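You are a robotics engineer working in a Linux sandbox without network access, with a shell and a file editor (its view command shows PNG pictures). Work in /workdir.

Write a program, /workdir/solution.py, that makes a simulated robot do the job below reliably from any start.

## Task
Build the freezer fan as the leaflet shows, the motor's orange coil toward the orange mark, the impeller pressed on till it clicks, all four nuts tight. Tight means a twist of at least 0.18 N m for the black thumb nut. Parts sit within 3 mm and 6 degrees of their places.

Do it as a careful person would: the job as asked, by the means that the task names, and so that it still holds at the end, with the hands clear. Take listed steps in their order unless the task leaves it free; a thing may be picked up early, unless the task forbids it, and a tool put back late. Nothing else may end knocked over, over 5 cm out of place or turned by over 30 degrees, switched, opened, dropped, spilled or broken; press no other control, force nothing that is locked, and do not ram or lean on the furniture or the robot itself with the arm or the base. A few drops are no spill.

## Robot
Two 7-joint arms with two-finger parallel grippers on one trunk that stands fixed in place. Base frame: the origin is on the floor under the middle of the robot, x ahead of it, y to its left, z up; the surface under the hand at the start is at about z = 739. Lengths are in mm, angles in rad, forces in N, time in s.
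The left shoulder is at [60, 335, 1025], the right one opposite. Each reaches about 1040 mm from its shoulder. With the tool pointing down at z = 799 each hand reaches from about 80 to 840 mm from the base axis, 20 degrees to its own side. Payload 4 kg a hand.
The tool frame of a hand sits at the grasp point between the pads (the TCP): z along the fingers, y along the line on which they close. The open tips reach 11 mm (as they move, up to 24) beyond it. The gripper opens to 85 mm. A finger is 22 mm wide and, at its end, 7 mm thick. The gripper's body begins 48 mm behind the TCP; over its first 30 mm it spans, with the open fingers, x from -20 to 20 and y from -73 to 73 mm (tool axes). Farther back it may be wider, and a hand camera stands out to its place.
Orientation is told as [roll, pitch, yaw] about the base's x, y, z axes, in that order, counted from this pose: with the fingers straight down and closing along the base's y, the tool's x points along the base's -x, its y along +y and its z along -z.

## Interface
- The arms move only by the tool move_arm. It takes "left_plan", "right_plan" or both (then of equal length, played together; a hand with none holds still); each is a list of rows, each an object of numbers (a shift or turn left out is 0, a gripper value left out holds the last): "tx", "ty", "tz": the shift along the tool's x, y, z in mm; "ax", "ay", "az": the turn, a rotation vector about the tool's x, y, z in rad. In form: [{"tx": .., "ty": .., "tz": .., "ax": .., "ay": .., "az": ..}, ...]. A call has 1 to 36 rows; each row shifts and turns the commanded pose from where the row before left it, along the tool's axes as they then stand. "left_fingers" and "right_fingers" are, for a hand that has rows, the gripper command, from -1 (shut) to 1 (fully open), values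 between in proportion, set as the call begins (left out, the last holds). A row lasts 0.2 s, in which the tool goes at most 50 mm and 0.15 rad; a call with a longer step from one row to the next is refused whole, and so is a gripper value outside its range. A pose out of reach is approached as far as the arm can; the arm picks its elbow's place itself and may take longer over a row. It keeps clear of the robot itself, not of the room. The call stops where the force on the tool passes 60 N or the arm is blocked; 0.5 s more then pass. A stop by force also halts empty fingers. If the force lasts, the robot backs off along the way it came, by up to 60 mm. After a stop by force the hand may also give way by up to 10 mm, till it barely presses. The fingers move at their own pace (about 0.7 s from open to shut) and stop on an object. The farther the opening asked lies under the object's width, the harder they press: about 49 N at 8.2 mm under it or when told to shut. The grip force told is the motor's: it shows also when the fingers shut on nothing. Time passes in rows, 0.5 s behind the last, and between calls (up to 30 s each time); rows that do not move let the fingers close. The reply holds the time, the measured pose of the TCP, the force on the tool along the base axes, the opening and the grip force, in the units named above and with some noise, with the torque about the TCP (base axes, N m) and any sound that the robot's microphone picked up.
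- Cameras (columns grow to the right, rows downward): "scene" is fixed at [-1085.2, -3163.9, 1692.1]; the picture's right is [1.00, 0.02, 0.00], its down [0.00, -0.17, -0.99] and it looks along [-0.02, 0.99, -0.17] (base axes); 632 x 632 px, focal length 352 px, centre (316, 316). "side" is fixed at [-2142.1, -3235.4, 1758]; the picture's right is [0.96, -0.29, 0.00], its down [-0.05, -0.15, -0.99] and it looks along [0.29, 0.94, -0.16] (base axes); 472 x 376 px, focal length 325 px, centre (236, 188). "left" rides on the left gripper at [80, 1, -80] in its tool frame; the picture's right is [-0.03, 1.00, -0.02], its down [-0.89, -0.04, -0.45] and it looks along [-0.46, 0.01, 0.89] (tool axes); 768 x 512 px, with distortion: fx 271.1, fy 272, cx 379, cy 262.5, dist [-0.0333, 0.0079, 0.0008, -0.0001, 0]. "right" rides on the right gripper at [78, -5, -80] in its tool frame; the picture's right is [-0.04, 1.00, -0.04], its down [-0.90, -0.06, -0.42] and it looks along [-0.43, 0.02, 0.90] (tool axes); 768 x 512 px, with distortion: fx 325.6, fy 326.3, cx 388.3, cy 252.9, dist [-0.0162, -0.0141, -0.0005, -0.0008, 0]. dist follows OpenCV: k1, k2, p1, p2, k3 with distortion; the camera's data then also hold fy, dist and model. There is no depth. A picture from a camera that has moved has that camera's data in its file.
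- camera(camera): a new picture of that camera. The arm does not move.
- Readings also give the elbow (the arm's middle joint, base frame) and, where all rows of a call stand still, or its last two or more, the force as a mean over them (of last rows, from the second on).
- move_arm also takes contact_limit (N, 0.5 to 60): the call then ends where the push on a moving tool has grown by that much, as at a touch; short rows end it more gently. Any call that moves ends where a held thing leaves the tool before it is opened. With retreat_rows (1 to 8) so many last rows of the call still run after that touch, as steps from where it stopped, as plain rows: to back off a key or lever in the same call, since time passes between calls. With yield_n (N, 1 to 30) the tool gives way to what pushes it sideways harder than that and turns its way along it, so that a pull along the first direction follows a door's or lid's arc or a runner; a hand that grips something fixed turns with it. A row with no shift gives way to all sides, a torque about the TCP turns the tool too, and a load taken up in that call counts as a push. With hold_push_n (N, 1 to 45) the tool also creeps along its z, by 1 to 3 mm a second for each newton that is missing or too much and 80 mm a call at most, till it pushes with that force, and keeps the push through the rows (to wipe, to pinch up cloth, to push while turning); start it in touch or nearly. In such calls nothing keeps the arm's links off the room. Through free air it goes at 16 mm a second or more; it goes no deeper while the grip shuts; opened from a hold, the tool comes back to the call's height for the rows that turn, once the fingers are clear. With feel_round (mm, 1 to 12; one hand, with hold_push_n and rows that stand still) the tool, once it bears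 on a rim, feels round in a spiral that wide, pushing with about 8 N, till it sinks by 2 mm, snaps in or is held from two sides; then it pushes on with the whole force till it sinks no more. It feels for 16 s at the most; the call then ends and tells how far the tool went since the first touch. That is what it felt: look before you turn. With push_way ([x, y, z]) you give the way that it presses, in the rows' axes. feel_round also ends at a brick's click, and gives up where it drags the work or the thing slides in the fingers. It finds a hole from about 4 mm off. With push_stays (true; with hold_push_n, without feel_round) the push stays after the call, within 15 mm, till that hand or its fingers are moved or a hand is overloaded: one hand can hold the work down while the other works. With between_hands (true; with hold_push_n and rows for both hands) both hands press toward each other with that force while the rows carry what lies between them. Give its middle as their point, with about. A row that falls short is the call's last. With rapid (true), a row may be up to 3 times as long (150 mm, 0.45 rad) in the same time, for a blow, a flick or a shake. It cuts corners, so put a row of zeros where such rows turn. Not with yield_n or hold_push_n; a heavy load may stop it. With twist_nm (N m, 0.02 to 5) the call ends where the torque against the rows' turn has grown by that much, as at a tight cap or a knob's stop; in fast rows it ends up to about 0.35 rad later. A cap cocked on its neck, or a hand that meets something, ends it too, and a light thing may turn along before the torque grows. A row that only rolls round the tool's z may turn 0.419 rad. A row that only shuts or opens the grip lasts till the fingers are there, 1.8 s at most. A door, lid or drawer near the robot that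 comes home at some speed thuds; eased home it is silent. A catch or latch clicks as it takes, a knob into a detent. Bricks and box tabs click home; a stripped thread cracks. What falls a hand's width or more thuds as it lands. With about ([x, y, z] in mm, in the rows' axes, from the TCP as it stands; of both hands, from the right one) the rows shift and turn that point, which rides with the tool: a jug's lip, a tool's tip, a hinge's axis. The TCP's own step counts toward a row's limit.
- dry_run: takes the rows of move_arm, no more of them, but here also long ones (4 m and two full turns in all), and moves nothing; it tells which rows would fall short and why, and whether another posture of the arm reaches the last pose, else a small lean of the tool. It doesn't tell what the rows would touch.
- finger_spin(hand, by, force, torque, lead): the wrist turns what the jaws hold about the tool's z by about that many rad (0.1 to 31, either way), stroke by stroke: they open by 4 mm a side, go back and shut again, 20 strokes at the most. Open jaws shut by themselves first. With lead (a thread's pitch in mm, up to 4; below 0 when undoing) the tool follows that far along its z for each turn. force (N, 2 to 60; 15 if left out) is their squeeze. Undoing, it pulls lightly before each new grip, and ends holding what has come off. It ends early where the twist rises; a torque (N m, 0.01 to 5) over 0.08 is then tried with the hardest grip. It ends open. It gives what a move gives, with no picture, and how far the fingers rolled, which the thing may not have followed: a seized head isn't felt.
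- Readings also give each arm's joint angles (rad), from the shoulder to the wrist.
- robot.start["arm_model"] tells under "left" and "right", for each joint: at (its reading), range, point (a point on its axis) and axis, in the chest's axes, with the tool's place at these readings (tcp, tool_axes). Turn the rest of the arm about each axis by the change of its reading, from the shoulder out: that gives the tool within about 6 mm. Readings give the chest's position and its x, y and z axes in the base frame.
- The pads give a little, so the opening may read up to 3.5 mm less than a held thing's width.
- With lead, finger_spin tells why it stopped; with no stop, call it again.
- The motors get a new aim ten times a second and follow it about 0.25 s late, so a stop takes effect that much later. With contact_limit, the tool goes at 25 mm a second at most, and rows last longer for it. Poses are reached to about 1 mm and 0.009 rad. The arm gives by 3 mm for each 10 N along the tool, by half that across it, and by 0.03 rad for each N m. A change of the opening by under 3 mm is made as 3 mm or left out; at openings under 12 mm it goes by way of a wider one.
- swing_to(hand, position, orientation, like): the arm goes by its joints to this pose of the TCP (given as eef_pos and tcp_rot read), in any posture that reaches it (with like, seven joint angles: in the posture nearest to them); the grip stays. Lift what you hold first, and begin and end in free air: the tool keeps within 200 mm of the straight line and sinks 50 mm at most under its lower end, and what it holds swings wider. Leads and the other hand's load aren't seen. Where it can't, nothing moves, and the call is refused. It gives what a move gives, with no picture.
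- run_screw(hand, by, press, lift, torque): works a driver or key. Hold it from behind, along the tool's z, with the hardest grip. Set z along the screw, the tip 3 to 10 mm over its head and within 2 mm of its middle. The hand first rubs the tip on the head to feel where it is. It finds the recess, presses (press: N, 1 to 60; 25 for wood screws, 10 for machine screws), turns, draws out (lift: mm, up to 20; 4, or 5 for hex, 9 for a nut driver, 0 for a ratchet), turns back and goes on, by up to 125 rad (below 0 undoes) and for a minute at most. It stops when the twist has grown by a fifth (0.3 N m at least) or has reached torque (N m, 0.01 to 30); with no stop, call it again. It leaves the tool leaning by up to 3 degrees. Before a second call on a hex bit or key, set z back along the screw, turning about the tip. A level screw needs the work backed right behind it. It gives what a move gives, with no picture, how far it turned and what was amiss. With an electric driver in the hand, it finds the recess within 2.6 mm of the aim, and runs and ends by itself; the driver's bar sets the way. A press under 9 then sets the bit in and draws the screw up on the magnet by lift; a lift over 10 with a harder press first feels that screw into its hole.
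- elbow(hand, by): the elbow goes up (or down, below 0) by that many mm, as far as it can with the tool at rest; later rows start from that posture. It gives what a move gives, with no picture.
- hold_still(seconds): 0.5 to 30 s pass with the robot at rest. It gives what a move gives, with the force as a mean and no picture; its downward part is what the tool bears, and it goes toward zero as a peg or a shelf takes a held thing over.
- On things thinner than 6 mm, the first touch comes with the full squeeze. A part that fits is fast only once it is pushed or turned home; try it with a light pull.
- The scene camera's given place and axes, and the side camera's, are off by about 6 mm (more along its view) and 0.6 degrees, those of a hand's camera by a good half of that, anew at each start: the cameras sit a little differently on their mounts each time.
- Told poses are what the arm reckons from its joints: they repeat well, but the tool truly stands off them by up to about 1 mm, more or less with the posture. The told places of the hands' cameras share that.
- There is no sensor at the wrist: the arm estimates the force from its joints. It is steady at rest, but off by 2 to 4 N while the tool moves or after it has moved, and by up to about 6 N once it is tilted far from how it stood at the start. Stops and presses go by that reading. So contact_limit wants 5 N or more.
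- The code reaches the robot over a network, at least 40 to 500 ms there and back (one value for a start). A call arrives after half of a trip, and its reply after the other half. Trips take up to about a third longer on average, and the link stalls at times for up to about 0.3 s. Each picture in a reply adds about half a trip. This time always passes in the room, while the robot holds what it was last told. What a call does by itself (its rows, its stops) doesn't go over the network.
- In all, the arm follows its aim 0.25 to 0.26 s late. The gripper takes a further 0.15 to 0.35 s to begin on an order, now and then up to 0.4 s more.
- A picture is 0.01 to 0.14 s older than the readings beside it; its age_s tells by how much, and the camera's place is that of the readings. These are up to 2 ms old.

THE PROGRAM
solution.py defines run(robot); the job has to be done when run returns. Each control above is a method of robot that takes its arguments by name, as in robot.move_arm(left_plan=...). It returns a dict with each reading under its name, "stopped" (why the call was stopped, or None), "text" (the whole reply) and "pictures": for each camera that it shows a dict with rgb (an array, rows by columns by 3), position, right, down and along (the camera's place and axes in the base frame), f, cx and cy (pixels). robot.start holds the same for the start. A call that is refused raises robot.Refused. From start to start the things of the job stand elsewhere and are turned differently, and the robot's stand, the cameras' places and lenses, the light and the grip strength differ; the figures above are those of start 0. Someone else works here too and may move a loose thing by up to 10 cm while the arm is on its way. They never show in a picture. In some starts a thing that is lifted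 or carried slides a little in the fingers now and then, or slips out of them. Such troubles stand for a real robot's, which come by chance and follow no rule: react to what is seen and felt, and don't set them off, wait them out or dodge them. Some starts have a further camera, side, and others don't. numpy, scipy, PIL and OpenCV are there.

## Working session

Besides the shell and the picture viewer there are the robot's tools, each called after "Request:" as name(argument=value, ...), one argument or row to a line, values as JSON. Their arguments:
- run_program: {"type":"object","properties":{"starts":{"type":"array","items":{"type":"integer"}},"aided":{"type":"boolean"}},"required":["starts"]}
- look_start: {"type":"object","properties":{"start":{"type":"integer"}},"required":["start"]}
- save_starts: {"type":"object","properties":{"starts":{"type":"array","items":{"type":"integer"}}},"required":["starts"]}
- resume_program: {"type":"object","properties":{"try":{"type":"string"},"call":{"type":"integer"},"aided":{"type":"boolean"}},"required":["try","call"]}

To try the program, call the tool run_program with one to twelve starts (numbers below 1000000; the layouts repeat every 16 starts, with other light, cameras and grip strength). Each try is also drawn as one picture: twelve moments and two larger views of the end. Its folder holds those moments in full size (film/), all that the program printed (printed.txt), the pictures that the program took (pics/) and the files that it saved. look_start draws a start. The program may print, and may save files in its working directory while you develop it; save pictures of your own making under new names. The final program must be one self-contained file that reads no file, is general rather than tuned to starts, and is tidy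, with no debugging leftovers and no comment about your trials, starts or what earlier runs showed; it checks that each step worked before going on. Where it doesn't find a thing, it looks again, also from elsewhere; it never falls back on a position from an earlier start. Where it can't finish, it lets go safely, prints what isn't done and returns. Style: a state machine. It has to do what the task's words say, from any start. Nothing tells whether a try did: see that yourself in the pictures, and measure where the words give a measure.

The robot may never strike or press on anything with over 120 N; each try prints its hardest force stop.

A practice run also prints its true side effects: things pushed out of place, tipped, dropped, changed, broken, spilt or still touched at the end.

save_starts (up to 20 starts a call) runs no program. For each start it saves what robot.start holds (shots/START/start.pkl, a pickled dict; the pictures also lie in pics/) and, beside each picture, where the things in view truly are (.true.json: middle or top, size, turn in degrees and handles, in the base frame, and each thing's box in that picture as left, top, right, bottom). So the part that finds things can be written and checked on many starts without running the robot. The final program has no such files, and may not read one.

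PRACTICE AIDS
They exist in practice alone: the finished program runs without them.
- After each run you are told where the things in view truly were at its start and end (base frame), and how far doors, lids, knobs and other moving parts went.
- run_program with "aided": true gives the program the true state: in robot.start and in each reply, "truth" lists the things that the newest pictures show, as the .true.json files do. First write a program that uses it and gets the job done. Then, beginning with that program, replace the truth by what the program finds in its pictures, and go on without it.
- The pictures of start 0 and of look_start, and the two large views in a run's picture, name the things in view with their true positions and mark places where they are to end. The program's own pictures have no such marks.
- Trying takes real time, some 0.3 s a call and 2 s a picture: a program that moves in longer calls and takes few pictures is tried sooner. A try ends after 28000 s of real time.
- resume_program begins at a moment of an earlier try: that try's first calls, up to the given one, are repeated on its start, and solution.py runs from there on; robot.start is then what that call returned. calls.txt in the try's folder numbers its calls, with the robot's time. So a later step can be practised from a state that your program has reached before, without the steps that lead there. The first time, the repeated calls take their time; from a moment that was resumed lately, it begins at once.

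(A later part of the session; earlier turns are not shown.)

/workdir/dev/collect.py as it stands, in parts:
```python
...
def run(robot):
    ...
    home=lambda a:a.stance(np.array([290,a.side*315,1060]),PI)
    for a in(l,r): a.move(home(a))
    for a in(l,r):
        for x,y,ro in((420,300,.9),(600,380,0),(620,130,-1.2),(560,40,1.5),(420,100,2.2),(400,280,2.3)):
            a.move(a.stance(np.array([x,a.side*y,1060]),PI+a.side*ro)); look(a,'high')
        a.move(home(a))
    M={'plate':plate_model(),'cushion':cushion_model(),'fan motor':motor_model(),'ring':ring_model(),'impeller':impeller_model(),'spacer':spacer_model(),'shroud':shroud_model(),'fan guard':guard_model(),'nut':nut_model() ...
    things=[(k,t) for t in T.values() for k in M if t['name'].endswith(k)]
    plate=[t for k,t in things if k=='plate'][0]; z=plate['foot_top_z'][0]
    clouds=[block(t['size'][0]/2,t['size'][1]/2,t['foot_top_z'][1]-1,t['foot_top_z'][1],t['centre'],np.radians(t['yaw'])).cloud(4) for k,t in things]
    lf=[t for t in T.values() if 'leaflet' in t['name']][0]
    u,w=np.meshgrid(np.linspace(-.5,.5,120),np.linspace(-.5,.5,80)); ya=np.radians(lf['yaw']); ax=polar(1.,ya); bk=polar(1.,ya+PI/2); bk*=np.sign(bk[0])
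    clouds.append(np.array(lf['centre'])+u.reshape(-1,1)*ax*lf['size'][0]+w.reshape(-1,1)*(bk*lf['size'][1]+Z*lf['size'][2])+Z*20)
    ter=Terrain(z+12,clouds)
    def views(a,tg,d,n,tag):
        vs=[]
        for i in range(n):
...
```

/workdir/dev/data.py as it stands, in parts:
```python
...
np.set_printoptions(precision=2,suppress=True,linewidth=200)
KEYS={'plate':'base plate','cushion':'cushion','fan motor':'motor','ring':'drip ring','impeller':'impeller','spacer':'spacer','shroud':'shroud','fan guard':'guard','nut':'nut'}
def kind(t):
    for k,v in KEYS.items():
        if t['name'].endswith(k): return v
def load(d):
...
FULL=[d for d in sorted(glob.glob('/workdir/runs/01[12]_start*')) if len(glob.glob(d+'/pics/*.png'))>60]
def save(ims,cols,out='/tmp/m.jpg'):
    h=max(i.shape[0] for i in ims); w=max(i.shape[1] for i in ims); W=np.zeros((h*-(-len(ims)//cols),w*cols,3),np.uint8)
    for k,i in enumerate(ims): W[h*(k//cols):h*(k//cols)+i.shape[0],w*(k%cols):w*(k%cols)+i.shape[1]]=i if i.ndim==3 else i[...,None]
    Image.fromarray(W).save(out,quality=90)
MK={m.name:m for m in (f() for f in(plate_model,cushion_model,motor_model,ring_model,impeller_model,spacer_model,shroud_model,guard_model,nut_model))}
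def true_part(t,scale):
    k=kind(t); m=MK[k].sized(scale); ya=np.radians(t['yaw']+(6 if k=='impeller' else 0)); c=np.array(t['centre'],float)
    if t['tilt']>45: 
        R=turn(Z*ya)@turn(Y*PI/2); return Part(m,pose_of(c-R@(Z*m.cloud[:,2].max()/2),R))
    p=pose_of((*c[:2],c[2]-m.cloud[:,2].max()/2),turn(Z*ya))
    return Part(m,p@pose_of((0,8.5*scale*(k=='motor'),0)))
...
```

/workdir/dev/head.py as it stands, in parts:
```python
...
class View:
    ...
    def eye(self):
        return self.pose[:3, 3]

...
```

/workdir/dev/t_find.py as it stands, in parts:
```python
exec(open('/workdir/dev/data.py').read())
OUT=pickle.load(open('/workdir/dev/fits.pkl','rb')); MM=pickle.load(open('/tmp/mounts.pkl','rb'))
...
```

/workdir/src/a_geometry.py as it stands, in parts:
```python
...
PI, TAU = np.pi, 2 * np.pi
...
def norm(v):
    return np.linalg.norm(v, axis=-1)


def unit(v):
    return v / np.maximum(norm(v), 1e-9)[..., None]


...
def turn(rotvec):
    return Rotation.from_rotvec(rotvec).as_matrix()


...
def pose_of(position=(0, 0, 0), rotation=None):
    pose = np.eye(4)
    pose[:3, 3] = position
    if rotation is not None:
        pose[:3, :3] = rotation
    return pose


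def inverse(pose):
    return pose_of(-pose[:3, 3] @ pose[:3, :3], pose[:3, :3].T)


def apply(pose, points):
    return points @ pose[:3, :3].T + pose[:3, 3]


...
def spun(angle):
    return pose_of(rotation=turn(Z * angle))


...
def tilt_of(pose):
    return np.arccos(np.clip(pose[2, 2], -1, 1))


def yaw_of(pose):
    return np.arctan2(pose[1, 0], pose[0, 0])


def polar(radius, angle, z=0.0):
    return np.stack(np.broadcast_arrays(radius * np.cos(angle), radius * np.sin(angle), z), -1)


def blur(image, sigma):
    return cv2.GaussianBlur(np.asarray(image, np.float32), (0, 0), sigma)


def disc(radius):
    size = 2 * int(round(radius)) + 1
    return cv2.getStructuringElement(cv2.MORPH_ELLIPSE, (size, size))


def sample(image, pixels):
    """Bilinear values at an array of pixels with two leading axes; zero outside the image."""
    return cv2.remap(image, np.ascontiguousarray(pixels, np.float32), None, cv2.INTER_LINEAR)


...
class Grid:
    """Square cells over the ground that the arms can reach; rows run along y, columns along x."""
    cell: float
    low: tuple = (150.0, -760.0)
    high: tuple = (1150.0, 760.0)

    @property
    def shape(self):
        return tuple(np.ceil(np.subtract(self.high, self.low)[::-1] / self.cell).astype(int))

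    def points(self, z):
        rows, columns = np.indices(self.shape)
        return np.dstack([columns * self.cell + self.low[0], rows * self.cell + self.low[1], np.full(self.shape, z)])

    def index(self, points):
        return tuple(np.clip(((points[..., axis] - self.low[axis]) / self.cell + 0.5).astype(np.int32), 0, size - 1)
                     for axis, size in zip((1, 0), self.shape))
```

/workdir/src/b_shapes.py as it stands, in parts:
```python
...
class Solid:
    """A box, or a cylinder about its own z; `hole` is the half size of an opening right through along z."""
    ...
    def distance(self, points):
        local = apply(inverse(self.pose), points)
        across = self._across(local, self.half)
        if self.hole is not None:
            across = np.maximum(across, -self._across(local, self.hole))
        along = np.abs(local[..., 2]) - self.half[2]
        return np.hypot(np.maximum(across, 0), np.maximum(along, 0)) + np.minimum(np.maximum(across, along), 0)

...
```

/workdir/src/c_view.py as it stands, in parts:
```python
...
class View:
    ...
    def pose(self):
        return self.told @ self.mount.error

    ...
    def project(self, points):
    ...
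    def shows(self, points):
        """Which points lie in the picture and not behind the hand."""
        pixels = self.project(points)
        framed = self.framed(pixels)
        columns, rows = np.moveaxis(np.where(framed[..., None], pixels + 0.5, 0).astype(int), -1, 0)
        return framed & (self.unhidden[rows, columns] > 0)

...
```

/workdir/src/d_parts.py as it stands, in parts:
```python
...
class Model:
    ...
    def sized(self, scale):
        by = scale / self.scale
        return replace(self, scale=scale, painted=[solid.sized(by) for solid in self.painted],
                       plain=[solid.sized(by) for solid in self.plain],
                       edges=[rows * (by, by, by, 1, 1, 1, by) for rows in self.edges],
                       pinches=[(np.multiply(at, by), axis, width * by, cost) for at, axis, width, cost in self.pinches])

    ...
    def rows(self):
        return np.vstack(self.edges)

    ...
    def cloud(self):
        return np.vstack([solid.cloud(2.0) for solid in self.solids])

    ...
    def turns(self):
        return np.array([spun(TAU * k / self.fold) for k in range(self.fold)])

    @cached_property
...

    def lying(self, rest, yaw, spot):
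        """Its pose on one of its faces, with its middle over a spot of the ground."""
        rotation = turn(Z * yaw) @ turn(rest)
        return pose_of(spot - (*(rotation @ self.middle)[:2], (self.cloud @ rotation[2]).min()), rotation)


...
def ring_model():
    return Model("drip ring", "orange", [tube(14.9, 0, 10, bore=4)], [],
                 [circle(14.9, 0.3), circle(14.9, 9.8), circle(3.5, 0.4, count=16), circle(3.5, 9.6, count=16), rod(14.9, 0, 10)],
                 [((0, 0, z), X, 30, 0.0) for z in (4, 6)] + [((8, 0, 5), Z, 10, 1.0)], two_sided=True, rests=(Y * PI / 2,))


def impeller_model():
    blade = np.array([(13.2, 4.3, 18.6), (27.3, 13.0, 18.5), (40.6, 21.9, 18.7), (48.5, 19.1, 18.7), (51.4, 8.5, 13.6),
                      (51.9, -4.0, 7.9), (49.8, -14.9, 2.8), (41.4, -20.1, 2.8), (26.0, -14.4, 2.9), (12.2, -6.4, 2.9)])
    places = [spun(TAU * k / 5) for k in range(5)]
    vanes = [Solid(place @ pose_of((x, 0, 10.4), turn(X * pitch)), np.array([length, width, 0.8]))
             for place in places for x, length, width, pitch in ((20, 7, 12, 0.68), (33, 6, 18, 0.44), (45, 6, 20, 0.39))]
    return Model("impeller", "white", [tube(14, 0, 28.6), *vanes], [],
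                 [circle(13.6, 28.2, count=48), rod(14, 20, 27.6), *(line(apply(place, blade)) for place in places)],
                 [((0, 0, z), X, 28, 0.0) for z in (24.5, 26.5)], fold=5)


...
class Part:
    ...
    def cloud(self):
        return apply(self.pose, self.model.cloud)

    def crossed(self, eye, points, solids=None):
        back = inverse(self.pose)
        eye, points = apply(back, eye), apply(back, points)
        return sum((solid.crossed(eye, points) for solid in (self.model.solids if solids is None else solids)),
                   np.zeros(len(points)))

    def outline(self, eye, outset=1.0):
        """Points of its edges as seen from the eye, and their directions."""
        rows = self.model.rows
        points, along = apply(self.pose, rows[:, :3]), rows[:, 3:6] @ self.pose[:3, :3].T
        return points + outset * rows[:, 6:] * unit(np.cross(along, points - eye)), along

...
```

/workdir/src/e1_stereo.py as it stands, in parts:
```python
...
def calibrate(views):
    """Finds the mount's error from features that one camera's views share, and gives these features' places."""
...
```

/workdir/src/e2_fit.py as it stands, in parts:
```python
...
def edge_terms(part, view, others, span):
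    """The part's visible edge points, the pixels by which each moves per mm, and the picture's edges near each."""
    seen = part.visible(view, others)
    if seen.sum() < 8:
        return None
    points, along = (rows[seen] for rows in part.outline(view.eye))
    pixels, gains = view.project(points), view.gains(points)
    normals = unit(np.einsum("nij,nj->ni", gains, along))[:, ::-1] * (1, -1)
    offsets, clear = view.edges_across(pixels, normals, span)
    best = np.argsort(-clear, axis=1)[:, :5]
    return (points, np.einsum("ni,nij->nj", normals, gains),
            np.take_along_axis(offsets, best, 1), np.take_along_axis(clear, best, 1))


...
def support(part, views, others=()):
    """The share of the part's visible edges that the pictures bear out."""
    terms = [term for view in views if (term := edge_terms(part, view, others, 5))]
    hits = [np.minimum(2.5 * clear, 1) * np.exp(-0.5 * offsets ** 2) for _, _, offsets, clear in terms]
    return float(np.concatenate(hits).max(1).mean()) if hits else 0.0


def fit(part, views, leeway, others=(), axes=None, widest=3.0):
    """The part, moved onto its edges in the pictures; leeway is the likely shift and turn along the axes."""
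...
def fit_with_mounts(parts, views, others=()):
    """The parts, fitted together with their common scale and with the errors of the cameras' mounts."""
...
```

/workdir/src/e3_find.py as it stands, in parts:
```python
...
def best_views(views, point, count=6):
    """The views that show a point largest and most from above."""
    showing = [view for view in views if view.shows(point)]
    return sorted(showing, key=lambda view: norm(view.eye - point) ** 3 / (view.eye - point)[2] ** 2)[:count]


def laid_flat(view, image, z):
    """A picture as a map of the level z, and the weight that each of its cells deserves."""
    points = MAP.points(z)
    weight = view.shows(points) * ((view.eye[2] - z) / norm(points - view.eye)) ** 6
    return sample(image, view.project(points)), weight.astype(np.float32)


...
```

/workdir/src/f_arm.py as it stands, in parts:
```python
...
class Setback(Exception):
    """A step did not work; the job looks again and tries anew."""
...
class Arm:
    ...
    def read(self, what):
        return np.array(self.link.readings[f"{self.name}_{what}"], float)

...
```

View /tmp/m.jpg

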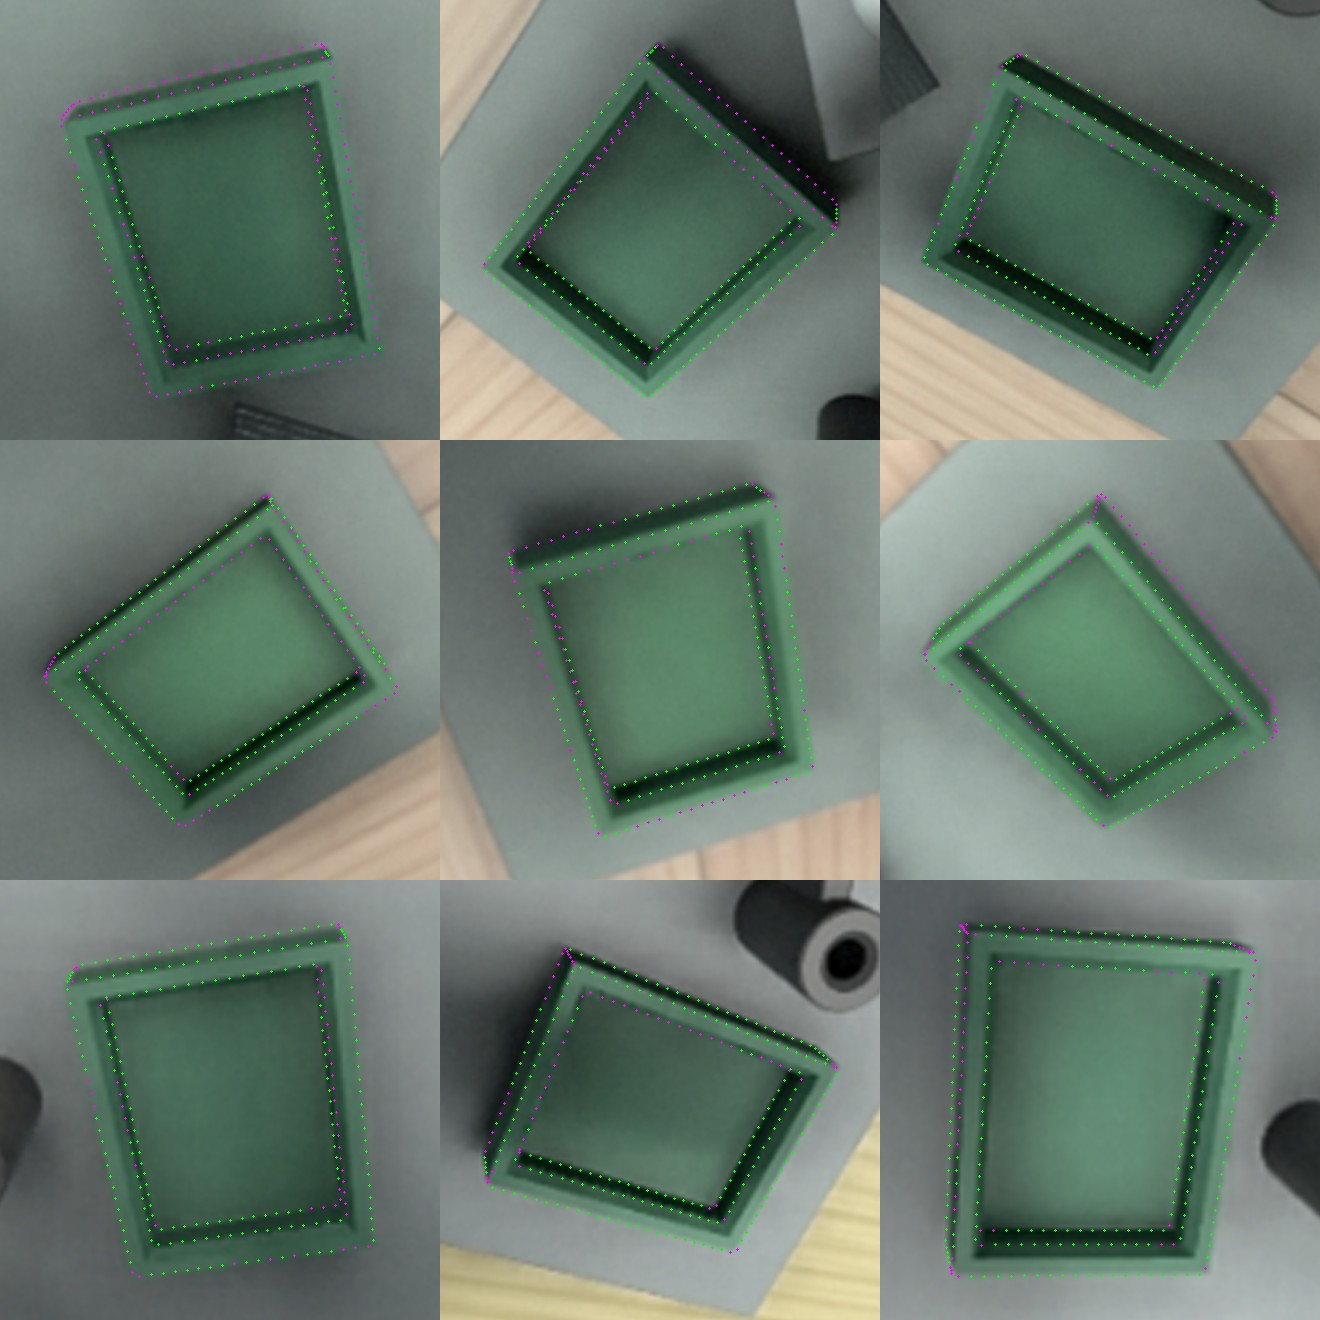

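```bash
cd /workdir && cat > /tmp/a.py <<'E'
exec(open('/workdir/dev/data.py').read())
ims=[]; PP={}
for d in FULL:
    V,T=load(d); vs=[v for v in V if v.tag in('high','low')]; t0=time.time()
    pts=np.vstack([calibrate([v for v in vs if v.hand==h]) for h in('left','right')]); PP[d]=(pts,{v.hand:v.mount.error for v in vs})
    z=np.median(pts[pts[:,2]<770,2]); lf=[t for t in T if 'leaflet' in t['name']][0]; print(d,time.time()-t0,len(pts),z,[t['foot_top_z'] for t in T if kind(t)=='base plate'],lf['centre'],lf['size'],lf['yaw'])
    L,W=map(np.array,zip(*[laid_flat(v,np.log(blur(v.rgb,1)+15),z+4) for v in vs]))
    for i in range(6):
        M=(L*W[...,None]).sum(0)/(W.sum(0)[...,None]+1e-9)
        for l,w in zip(L,W): l-=np.median((l-M)[w>.1],0)
    im=np.uint8(np.clip(np.exp(M)-15,0,255)); im2=np.uint8(np.clip(80+300*(M[...,0]-M[...,2]),0,255))
    r,c=MAP.index(pts[pts[:,2]>z+25]); im[r,c]=(255,0,255)
    ims+=[np.rot90(im[::-1]),np.rot90(im2[::-1])]
pickle.dump(PP,open('/workdir/dev/points.pkl','wb'))
save(ims,2)
E
python /tmp/a.py
```

```text
/workdir/runs/011_start12 4.8410022258758545 1986 739.0422082465443 [[731.0, 843.0]] [859.0, 93.0, 864.0] [420.0, 193.0, 265.0] -102.0
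/workdir/runs/011_start13 3.9158332347869873 1871 750.3909622040378 [[743.0, 857.0]] [864.0, 119.0, 876.0] [420.0, 193.0, 265.0] -77.0
/workdir/runs/011_start15 4.347338914871216 1562 748.9408699094065 [[741.0, 853.0]] [859.0, -10.0, 873.0] [420.0, 193.0, 265.0] -84.0
/workdir/runs/011_start2 3.8072988986968994 1604 740.7707302792292 [[733.0, 842.0]] [945.0, 120.0, 866.0] [420.0, 193.0, 265.0] -100.0
/workdir/runs/011_start5 3.767059564590454 1915 738.368337966934 [[731.0, 836.0]] [871.0, 49.0, 863.0] [420.0, 193.0, 265.0] -86.0
```

View /tmp/m.jpg

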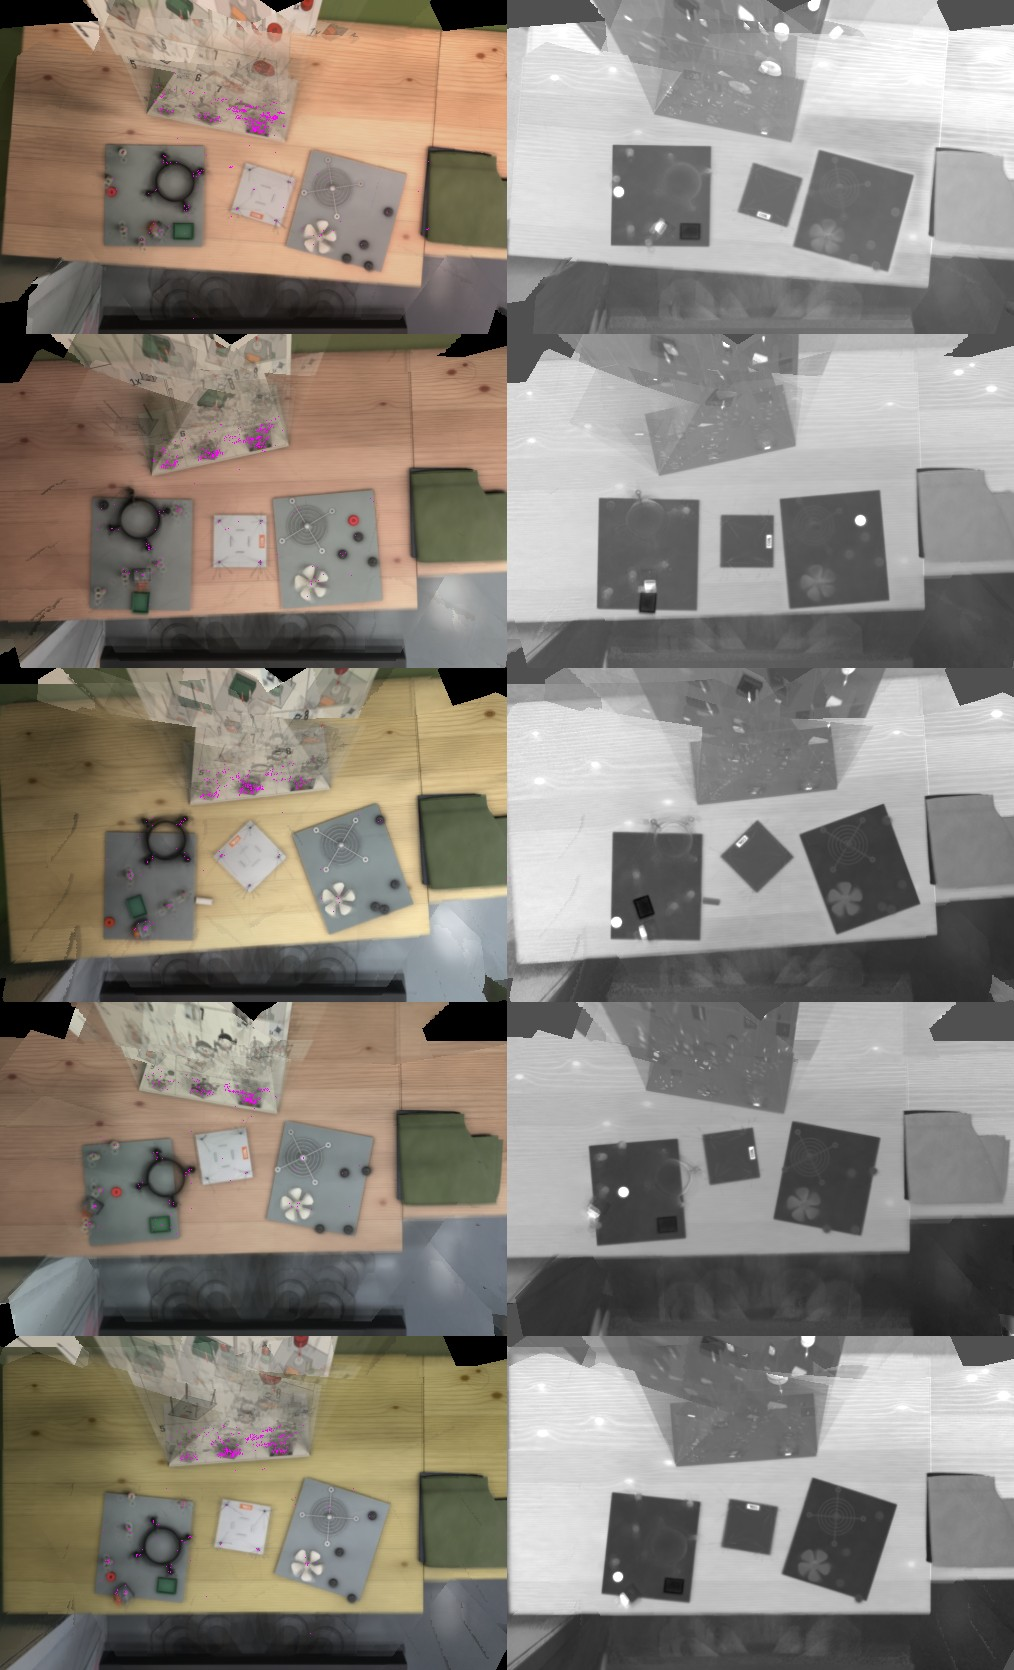

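```bash
cd /workdir && python - <<'E'
import re
p='src/a_geometry.py'; s=open(p).read()
s=s.replace("np.full(self.shape, z)])","np.full(self.shape, z)])")
open(p,'w').write(s)
p='src/d_parts.py'; s=open(p).read()
s=s.replace('''        return np.array([spun(TAU * k / self.fold) for k in range(self.fold)])
''','''        """All the moves that leave it alike."""
        flips = [pose_of(), pose_of(2 * self.middle, turn(X * PI))][:1 + self.two_sided]
        return np.array([flip @ spun(TAU * k / self.fold) for flip in flips for k in range(self.fold)])
''')
s=s.replace('''    def lying(self, rest, yaw, spot):''','''    @property
    def faces(self):
        return np.zeros(3), *self.rests

    def sector(self, rest):
        """The turn about the vertical after which it lies alike on that face."""
        return TAU / self.fold if abs(turn(rest)[2, 2]) > 0.9 else TAU / (1 + self.two_sided)

    def lying(self, rest, yaw, spot):''')
open(p,'w').write(s)
E
git init -q . 2>/dev/null; mv src/e3_find.py /tmp/e3_old.py
cat > src/e3_bench.py <<'E'
# ------------------------------------------------------------------------------------------- bench

MAP = Grid(3.0)
BOARD = 9.0


def laid_flat(view, image, z):
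    """A picture as a map of the level z, and the weight that each of its cells deserves."""
    points = MAP.points(z)
    weight = view.shows(points) * ((view.eye[2] - z) / norm(points - view.eye)) ** 6
    return sample(image, view.project(points)), weight.astype(np.float32)


def filled(outline):
    return cv2.fillConvexPoly(np.zeros(MAP.shape, np.uint8), np.rint(outline).astype(np.int32), 1) > 0


def hull(mask):
    return filled(cv2.convexHull(cv2.findNonZero(np.uint8(mask))))


def patches(mask, radius):
    """The pieces of a mask that a disc of that radius fits into."""
    labels, count = ndimage.label(cv2.morphologyEx(np.uint8(mask), cv2.MORPH_OPEN, disc(radius / MAP.cell)))
    return [labels == label for label in range(1, count + 1)]


def woodiness(views, level):
    """A map of how warm the colour is: about 1 on the wood and 0 on grey things."""
    layers, weights = map(np.array, zip(*(laid_flat(view, -view.tint("grey"), level) for view in views)))
    for _ in range(6):
        warmth = (layers * weights).sum(0) / (weights.sum(0) + 1e-9)
        for layer, weight in zip(layers, weights):
            layer -= np.median((layer - warmth)[weight >= 0.2 * weight.max()])
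    grey, wood = np.percentile(warmth[weights.sum(0) > 0.3], (12, 82))
    return np.where(weights.sum(0) > 0, (warmth - grey) / (wood - grey), 0)


def find_leaflet(points, wood, level):
    """The leaning sheet: its plane from the features on it, its ends from where its foot hides the wood."""
    points = points[(points[:, 2] > level + 20) & (points[:, 0] > 500)]
    if len(points) < 10:
        raise Setback("the leaflet was not seen")
    a, b, c = np.random.default_rng(0).choice(points, (3, 3000))
    normals = unit(np.cross(b - a, c - a))
    near = (np.abs(points @ normals.T - (a * normals).sum(1)) < 5) & (np.abs(np.abs(normals[:, 2]) - 0.55) < 0.25)
    sheet = points[near[:, near.sum(0).argmax()]]
    normal = np.linalg.svd(sheet - sheet.mean(0), full_matrices=False)[2][2]
    normal *= np.sign(normal[2])
    along = unit(np.cross(Z, normal))
    upward = np.cross(normal, along)
    foot = pose_of(sheet.mean(0) - upward * (sheet[:, 2].mean() - level) / upward[2], np.c_[along, upward, normal])
    ends = []
    for side in (-1, 1):
        steps = side * np.arange(np.percentile(side * apply(inverse(foot), sheet)[:, 0], 90), 450, 3)
        bare = wood[MAP.index(apply(foot, steps[:, None] * X + 25 * Y))] > 0.75
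        ends.append(steps[bare.argmax() if bare.any() else -1])
    width = ends[1] - ends[0]
    return Solid(foot @ pose_of((np.mean(ends), 0.41 * width, 0)), np.array([width / 2 + 10, 0.41 * width, 2]))


class Bench:
    """The bench top as maps, with the two boards that the parts lie on and the leaflet behind them."""

    def __init__(self, views, points, level):
        self.level = level
        wood = woodiness(views, level + BOARD / 2)
        self.leaflet = find_leaflet(points, wood, level)
        cells = MAP.points(level)
        beside, _, before = np.moveaxis(apply(inverse(self.leaflet.pose), cells), -1, 0)
        self.top = hull(sum(patches(wood > 0.65, 18))) & ((before > 2) | (np.abs(beside) > self.leaflet.half[0]))
        self.front = cells[..., 0][self.top & (np.abs(cells[..., 1] - 400) < 50)].min()
        greys = patches(ndimage.binary_fill_holes(self.top & (wood < 0.45)), 90)
        self.boards = np.zeros(MAP.shape, bool)
        for patch in sorted(greys, key=lambda patch: norm(cells[patch].mean(0)[:2]))[:2]:
            self.boards |= filled(cv2.boxPoints(cv2.minAreaRect(cv2.findNonZero(np.uint8(patch)))))

    @property
    def floor(self):
        return np.float32(self.level + BOARD * self.boards)

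    @cached_property
    def leaflet_cloud(self):
        return self.leaflet.cloud(2.0)


E
cat > src/e4_find.py <<'E'
# ----------------------------------------------------------------------------------- finding parts

CONTRASTS = {"white": 0.12, "black": 0.2, "green": 0.08, "orange": 0.25, "grey": 0.1, "wiry": 0.08}


def best_views(views, point, count=6):
    """The views that show a point largest and most from above."""
    showing = [view for view in views if view.shows(point)]
    return sorted(showing, key=lambda view: norm(view.eye - point) ** 3 / (view.eye - point)[2] ** 2)[:count]


def topside(part):
    """Points under the coloured surface that is seen from above."""
    probes = apply(part.pose, part.model.probes)
    cover = part.crossed(part.middle + (0.01, 0.01, 2000), probes, part.model.painted)
    return probes[cover < np.percentile(cover, 3) + 2]


def hunches(model, rest, views, floor):
    """Spots of the floor where something of the model's size and colour stands out, the clearest first."""
    face = topside(Part(model, model.lying(rest, 0.0, np.zeros(3))))
    size = norm(face[:, :2]).max() / MAP.cell
    total, weights = np.zeros((2, *MAP.shape), np.float32)
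    for view in views:
        tint, weight = laid_flat(view, view.tint(model.colour), floor + face[:, 2].mean())
        tint = np.where(weight > 0, tint, np.float32(9))
        ground = cv2.morphologyEx(blur(tint, 0.5), cv2.MORPH_OPEN, np.ones((2 * int(1.3 * size) + 7,) * 2, np.uint8))
        weight *= cv2.erode(np.uint8(weight > 0), disc(2))
        total, weights = total + weight * np.clip(tint - ground, 0, 0.7), weights + weight
    reach = int(size) + 4
    ring_of = np.rint(norm(np.indices((2 * reach + 1,) * 2).T - reach)).astype(int)
    rings = np.rint(norm(face[:, :2]) / MAP.cell).astype(int)
    kernel = blur(np.bincount(rings, minlength=2 * reach)[ring_of] / np.bincount(ring_of.ravel())[ring_of] / len(rings), 1.0)
    match = cv2.filter2D(total / (weights + 0.05), -1, kernel - 0.7 * kernel.mean())
    peaks = (match > 0.03) & (match >= cv2.dilate(match, disc(2 + size / 4)))
    return MAP.points(floor)[peaks][np.argsort(-match[peaks])]


def best_match(parts, shifts, views):
    """Of a part in several turns about the vertical, each shifted in several ways, the one whose edges match best."""
    above = parts[0].middle + (0.01, 0.01, 2000)
    open_rows = np.flatnonzero(parts[0].crossed(above, parts[0].outline(above, 1.2)[0]) < 12)
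    chosen = np.random.default_rng(0).permutation(open_rows)[:140]
    score, shifts = np.zeros((len(parts), len(shifts))), np.float32(shifts)
    for view in views:
        points, along = (np.concatenate([rows[chosen] for rows in both]) for both in zip(*(part.outline(view.eye) for part in parts)))
        pixels, gains = view.project(points), view.gains(points)
        u, v = unit(np.einsum("nij,nj->ni", gains, along)).T
        wanted = np.float32(np.c_[v * v - u * u, -2 * u * v] * view.shows(points)[:, None])
        grain = sample(view.grain, np.float32(pixels[:, None]) + shifts @ np.float32(gains.transpose(0, 2, 1)))
        score += (grain[..., 0] * wanted[:, :1] + grain[..., 1] * wanted[:, 1:]).reshape(len(parts), len(chosen), -1).sum(1)
    best, shift = np.unravel_index(np.argmax(score), score.shape)
    return Part(parts[0].model, pose_of(shifts[shift]) @ parts[best].pose)


def lay_near(model, rest, spot, views, floor):
    """The part on one of its faces near a spot, on one of the floor's levels there."""
    step, count = 2 + model.radius / 80, int(3 + model.radius / 14)
    across = np.arange(-count, count + 1) * step
    under = floor[MAP.index(spot + polar(0.6 * model.radius, np.arange(8) * TAU / 8))] - spot[2]
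    parts = [Part(model, model.lying(rest, yaw, spot)) for yaw in np.arange(0, model.sector(rest), 1.8 * step / model.radius)]
    return best_match(parts, list(itertools.product(across, across, np.unique(np.round([0, *under])))), views)


def contrast(part, views, others=()):
    """By how much the part has more of its colour than what lies around it, in units of the least that is usual."""
    probes, gaps = topside(part), []
    for view in views:
        hidden = part.crossed(view.eye, probes, part.model.plain) + sum(other.crossed(view.eye, probes) for other in others)
        inside = probes[view.shows(probes) & (hidden < 3)]
        around = part.middle + polar(part.model.radius + 5, np.arange(24) * TAU / 24) @ view.pose[:3, :3].T
        if len(inside) > 3 and (shown := view.shows(around)).sum() > 5:
            tint = view.tint(part.model.colour)
            gaps.append(sample(tint, view.project(inside)[None]).mean() - np.median(sample(tint, view.project(around[shown])[None])))
    return float(np.median(gaps)) / CONTRASTS[part.model.colour] if gaps else 0.0


def overlap(part, other):
    """Whether two parts would be in each other's way."""
    if norm(part.middle - other.middle) > part.model.radius + other.model.radius:
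        return False
    points = apply(inverse(other.pose), part.cloud[::5])
    return (np.min([solid.distance(points) for solid in other.model.solids], 0) < -0.5).mean() > 0.04


def sightings(model, rests, views, floor, region, others, count=1):
    """Up to so many parts of a kind that the pictures show in a region, the surest first."""
    found = []
    for rest in rests:
        spots = hunches(model, rest, views, floor)
        for spot in spots[region[MAP.index(spots)]][:5 + 3 * count]:
            if near := best_views(views, spot):
                part = fit(lay_near(model, rest, spot, near, floor), near, RESTING, others)
                found.append((support(part, near, others) * min(1.0, contrast(part, near, others)), part))
    kept = []
    for score, part in sorted(found, key=lambda pair: -pair[0]):
        if score > 0.4 and len(kept) < count and not any(overlap(part, other) for other in [*others, *kept]):
            kept.append(part)
        part.score = score
    sightings.found = found
    return kept


E
sed -i 's/^LEVEL = .*/RESTING = (6, 6, 1.5, 0.05, 0.05, 0.15)\nLEVEL = (6, 6, 6, 0.002, 0.002, 0.1)/' src/e2_fit.py
cat > dev/t_find.py <<'E'
exec(open('/workdir/dev/data.py').read())
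PP=pickle.load(open('/workdir/dev/points.pkl','rb')); ims=[]
for d in FULL:
    V,T=load(d); pts,mm=PP[d]
    for v in V: v.mount.error=mm[v.hand]
    vs=[v for v in V if v.tag in('high','low')]; t0=time.time()
    b=Bench(vs,pts,np.median(pts[pts[:,2]<775,2])-BOARD); lf=[t for t in T if 'leaflet' in t['name']][0]
    print(d,'%.1f'%(time.time()-t0),b.level,b.front,b.leaflet.pose[:3,3],b.leaflet.half,np.degrees([yaw_of(b.leaflet.pose),tilt_of(b.leaflet.pose)]),lf['centre'],lf['yaw'])
    parts=[]; sc=.96; region=b.top.copy()
    for name in('base plate','shroud','guard','impeller','motor','cushion','drip ring','nut','spacer'):
        m=MK[name].sized(sc); tr=np.array([true_part(t,m.scale).middle for t in T if kind(t)==name]); t0=time.time(); n=4 if name in('nut','spacer') else 1
        f=sightings(m,m.faces,vs,b.floor,region,parts,n)
        print('  %-10s'%name,'%.1fs'%(time.time()-t0),' '.join('%s%.2f(%.0f,t%d,c%.1f)'%('*' if p in f else '',s,norm(tr-p.middle).min(),np.degrees(tilt_of(p.pose)),contrast(p,best_views(vs,p.middle))) for s,p in sorted(sightings.found,key=lambda q:-q[0])[:3*n]))
        if name=='base plate': f=fit_with_mounts(f,vs); f=fit_with_mounts(f,vs+[v for v in V if v.tag=='plate']); sc=f[0].model.scale; b.level=f[0].pose[2,3]; print('   ',sc,b.level,f[0].middle-tr[0])
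        parts+=f
        for p in f:
            k=np.zeros(MAP.shape,bool); k[MAP.index(p.cloud)]=1; region&=cv2.dilate(np.uint8(k),disc(2))==0
    ims.append(np.rot90(np.uint8(np.dstack([b.top,b.boards,region]))[::-1]*200))
save(ims,3)
E
python dev/t_find.py
```

```text
/workdir/runs/011_start12 2.1 730.638036080727 351.0 [849.44  99.89 884.74] [226.8  177.78   2.  ] [-101.69   60.09] [859.0, 93.0, 864.0] -102.0
  base plate 5.5s *0.57(2,t0,c3.2) 0.23(214,t2,c1.0) 0.23(341,t1,c1.5)
    0.980840718860094 730.3810670390349 [ 0.82  0.44 -1.75]
  shroud     2.3s *0.77(1,t0,c2.9) 0.25(122,t0,c0.8) 0.22(121,t0,c0.9)
  guard      3.4s *0.70(1,t0,c2.7) 0.14(155,t5,c2.3) 0.13(484,t5,c1.1)
  impeller   2.1s 0.15(478,t8,c1.7) 0.13(405,t3,c2.2) 0.08(467,t3,c7.1)
  motor      10.7s *0.63(0,t0,c2.2) 0.23(159,t86,c1.3) 0.22(167,t84,c1.5)
  cushion    1.8s *0.54(4,t1,c2.3) 0.32(453,t8,c1.3) 0.25(341,t5,c1.5)
  drip ring  2.8s *0.79(0,t0,c3.5) 0.20(15,t86,c2.0) 0.07(539,t0,c0.3)
  nut        7.8s *0.84(2,t1,c2.1) *0.83(1,t0,c2.4) *0.82(1,t1,c2.3) *0.81(1,t1,c2.3) 0.62(2,t179,c2.1) 0.60(1,t178,c2.3) 0.56(1,t178,c2.4) 0.55(1,t178,c2.3) 0.43(141,t101,c2.9) 0.40(176,t103,c3.0) 0.40(123,t76,c2.3) 0.35(5,t88,c3.0)
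  spacer     5.9s *0.76(1,t0,c3.6) *0.76(1,t0,c3.5) *0.76(0,t0,c3.4) *0.69(0,t1,c3.6) 0.18(534,t3,c1.2) 0.17(940,t6,c1.6) 0.14(1115,t88,c0.5) 0.13(643,t90,c0.3) 0.12(572,t8,c0.8) 0.12(1047,t6,c2.5) 0.12(981,t3,c1.9) 0.10(564,t90,c0.6)
/workdir/runs/011_start13 2.1 741.7701171788384 291.0 [852.15 116.98 894.68] [225.65 176.83   2.  ] [-77.47  59.85] [864.0, 119.0, 876.0] -77.0
  base plate 4.9s *0.52(5,t0,c3.1) 0.16(231,t0,c0.8) 0.16(343,t2,c2.2)
    0.9965082733955734 743.3921374313668 [-0.21 -0.02 -1.67]
  shroud     3.1s *0.79(0,t0,c2.7) 0.20(106,t0,c1.1) 0.16(173,t1,c1.0)
  guard      3.6s *0.79(1,t0,c3.1) 0.14(163,t3,c2.2) 0.14(571,t1,c1.5)
  impeller   2.3s *0.89(1,t0,c2.1) 0.09(552,t4,c6.5) 0.03(576,t3,c0.3)
  motor      14.7s *0.61(1,t0,c2.2) 0.31(6,t89,c2.1) 0.30(14,t89,c1.2)
  cushion    2.5s *0.62(3,t0,c3.3) 0.15(135,t13,c0.7) 0.11(449,t4,c0.4)
  drip ring  3.4s *0.88(1,t0,c3.7) 0.15(13,t88,c2.2) 0.15(250,t1,c0.6)
  nut        8.9s *0.83(0,t0,c2.1) *0.80(1,t0,c2.4) *0.78(0,t0,c2.1) *0.75(1,t1,c2.0) 0.61(1,t179,c2.1) 0.58(1,t178,c2.1) 0.55(2,t178,c2.0) 0.51(1,t177,c2.5) 0.40(172,t95,c2.3) 0.39(303,t93,c2.4) 0.39(141,t97,c1.7) 0.37(282,t92,c2.3)
  spacer     6.5s *0.83(0,t0,c4.4) *0.78(1,t0,c4.4) *0.78(0,t0,c4.6) *0.75(1,t0,c4.0) 0.16(128,t1,c1.1) 0.14(278,t90,c0.6) 0.13(192,t1,c2.2) 0.10(180,t90,c1.4) 0.07(25,t89,c0.4) 0.06(103,t88,c0.1) 0.06(40,t1,c0.5) 0.04(549,t1,c0.3)
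/workdir/runs/011_start15 2.1 740.4835103130692 186.0 [848.98 -12.76 895.87] [228.35 179.05   2.  ] [-83.51  60.21] [859.0, -10.0, 873.0] -84.0
  base plate 4.9s *0.45(3,t0,c3.4) 0.24(659,t5,c0.9) 0.21(222,t1,c2.7)
    0.9846206978493651 739.801546923081 [ 0.31  0.56 -2.31]
  shroud     2.8s *0.68(0,t0,c3.3) 0.17(578,t1,c3.7) 0.09(813,t0,c3.2)
  guard      3.5s *0.76(1,t0,c3.7) 0.16(1041,t3,c1.4) 0.14(283,t7,c1.3)
  impeller   2.4s *0.91(1,t0,c2.3) 0.13(550,t4,c6.9) 0.09(581,t2,c0.6)
  motor      13.4s *0.59(1,t0,c2.2) 0.32(5,t93,c2.1) 0.27(11,t90,c2.0)
  cushion    2.7s *0.49(5,t3,c1.7) 0.25(758,t7,c1.7) 0.23(598,t9,c1.3)
  drip ring  3.3s *0.83(1,t1,c3.2) 0.26(5,t91,c2.8) 0.07(1293,t90,c0.3)
  nut        9.4s *0.83(1,t0,c1.9) *0.77(0,t1,c2.0) *0.71(1,t1,c1.4) *0.71(1,t0,c1.7) 0.58(1,t179,c1.9) 0.51(2,t179,c1.6) 0.49(0,t179,c2.0) 0.48(1,t179,c1.7) 0.39(134,t96,c2.5) 0.38(143,t96,c2.5) 0.34(114,t82,c2.3) 0.31(104,t84,c1.8)
  spacer     6.7s *0.74(1,t0,c3.3) *0.73(1,t0,c4.3) *0.72(1,t0,c3.9) *0.46(2,t89,c3.0) 0.38(168,t90,c0.7) 0.20(163,t91,c1.0) 0.17(293,t0,c1.0) 0.16(170,t89,c0.9) 0.14(22,t9,c1.3) 0.11(164,t92,c0.7) 0.09(203,t2,c0.5) 0.06(226,t1,c0.8)
/workdir/runs/011_start2 2.1 732.0190692818489 384.0 [933.41 123.53 884.53] [224.14 175.6    2.  ] [-99.25  60.29] [945.0, 120.0, 866.0] -100.0
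  base plate 5.4s *0.70(2,t0,c3.1) 0.18(245,t1,c2.7) 0.13(348,t1,c2.9)
    0.9581367976221832 733.8715689935884 [ 1.39 -0.7   0.63]
  shroud     3.1s *0.68(1,t0,c2.9) 0.12(108,t3,c0.8) 0.09(118,t0,c0.5)
  guard      3.6s *0.74(1,t0,c3.3) 0.14(320,t6,c0.9) 0.13(138,t2,c1.7)
  impeller   2.4s *0.82(1,t0,c2.4) 0.09(403,t2,c5.8) 0.02(511,t3,c0.5)
  motor      15.0s *0.58(1,t0,c2.2) 0.20(190,t99,c0.8) 0.18(20,t89,c0.6)
  cushion    2.6s *0.58(7,t7,c2.9) 0.29(350,t4,c1.5) 0.24(490,t1,c0.8)
  drip ring  3.4s *0.84(2,t2,c3.7) 0.21(15,t88,c2.7) 0.06(174,t92,c0.3)
  nut        9.0s *0.74(2,t1,c2.0) *0.72(2,t1,c2.0) *0.68(2,t1,c1.8) *0.68(1,t0,c1.8) 0.51(2,t179,c1.8) 0.50(2,t179,c2.1) 0.50(1,t179,c1.7) 0.49(2,t179,c1.9) 0.35(124,t87,c1.8) 0.34(106,t86,c1.4) 0.30(223,t88,c0.9) 0.27(691,t93,c1.6)
  spacer     6.8s *0.80(2,t0,c4.2) *0.74(1,t0,c4.0) *0.72(1,t0,c4.3) *0.67(1,t0,c4.6) 0.15(1174,t89,c0.3) 0.12(1176,t90,c0.5) 0.11(205,t89,c1.2) 0.10(181,t87,c0.1) 0.09(1135,t1,c1.5) 0.08(28,t89,c0.8) 0.06(732,t86,c0.5) 0.05(146,t90,c-0.3)
/workdir/runs/011_start5 2.1 730.1273371689816 312.0 [860.25  47.12 884.55] [227.14 178.05   2.  ] [-85.63  60.14] [871.0, 49.0, 863.0] -86.0
  base plate 5.6s *0.48(6,t1,c3.8) 0.20(348,t1,c4.1) 0.18(246,t2,c4.1)
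    0.927202645938848 730.3055825845156 [ 0.07 -0.64  0.92]
  shroud     3.0s *0.73(1,t0,c2.5) 0.15(115,t0,c0.6) 0.13(115,t0,c0.6)
  guard      3.4s *0.75(1,t0,c3.7) 0.14(652,t12,c1.7) 0.13(310,t6,c1.2)
  impeller   2.3s 0.10(450,t9,c1.8) 0.09(519,t6,c0.6) 0.07(417,t6,c1.1)
  motor      11.7s *0.64(1,t0,c2.2) 0.35(13,t90,c1.8) 0.27(11,t88,c1.8)
  cushion    1.2s *0.61(6,t3,c2.4) 0.19(192,t3,c0.7)
  drip ring  3.0s *0.80(1,t1,c3.3) 0.28(6,t91,c3.0) 0.04(155,t89,c0.2)
  nut        8.4s *0.82(1,t1,c2.2) *0.79(1,t0,c2.3) *0.79(1,t1,c2.8) *0.75(1,t1,c2.4) 0.58(1,t179,c2.3) 0.56(1,t178,c2.5) 0.54(0,t178,c2.2) 0.53(1,t178,c2.8) 0.39(150,t97,c2.6) 0.32(160,t83,c2.1) 0.31(76,t87,c3.4) 0.29(3,t88,c2.5)
  spacer     6.4s *0.78(1,t0,c4.3) *0.77(1,t0,c4.3) *0.74(1,t0,c4.2) *0.69(1,t0,c4.1) 0.25(393,t91,c2.2) 0.24(383,t6,c2.1) 0.22(206,t89,c0.7) 0.17(380,t90,c1.8) 0.16(415,t6,c1.5) 0.15(374,t2,c0.9) 0.14(453,t4,c1.4) 0.13(435,t91,c1.5)
```

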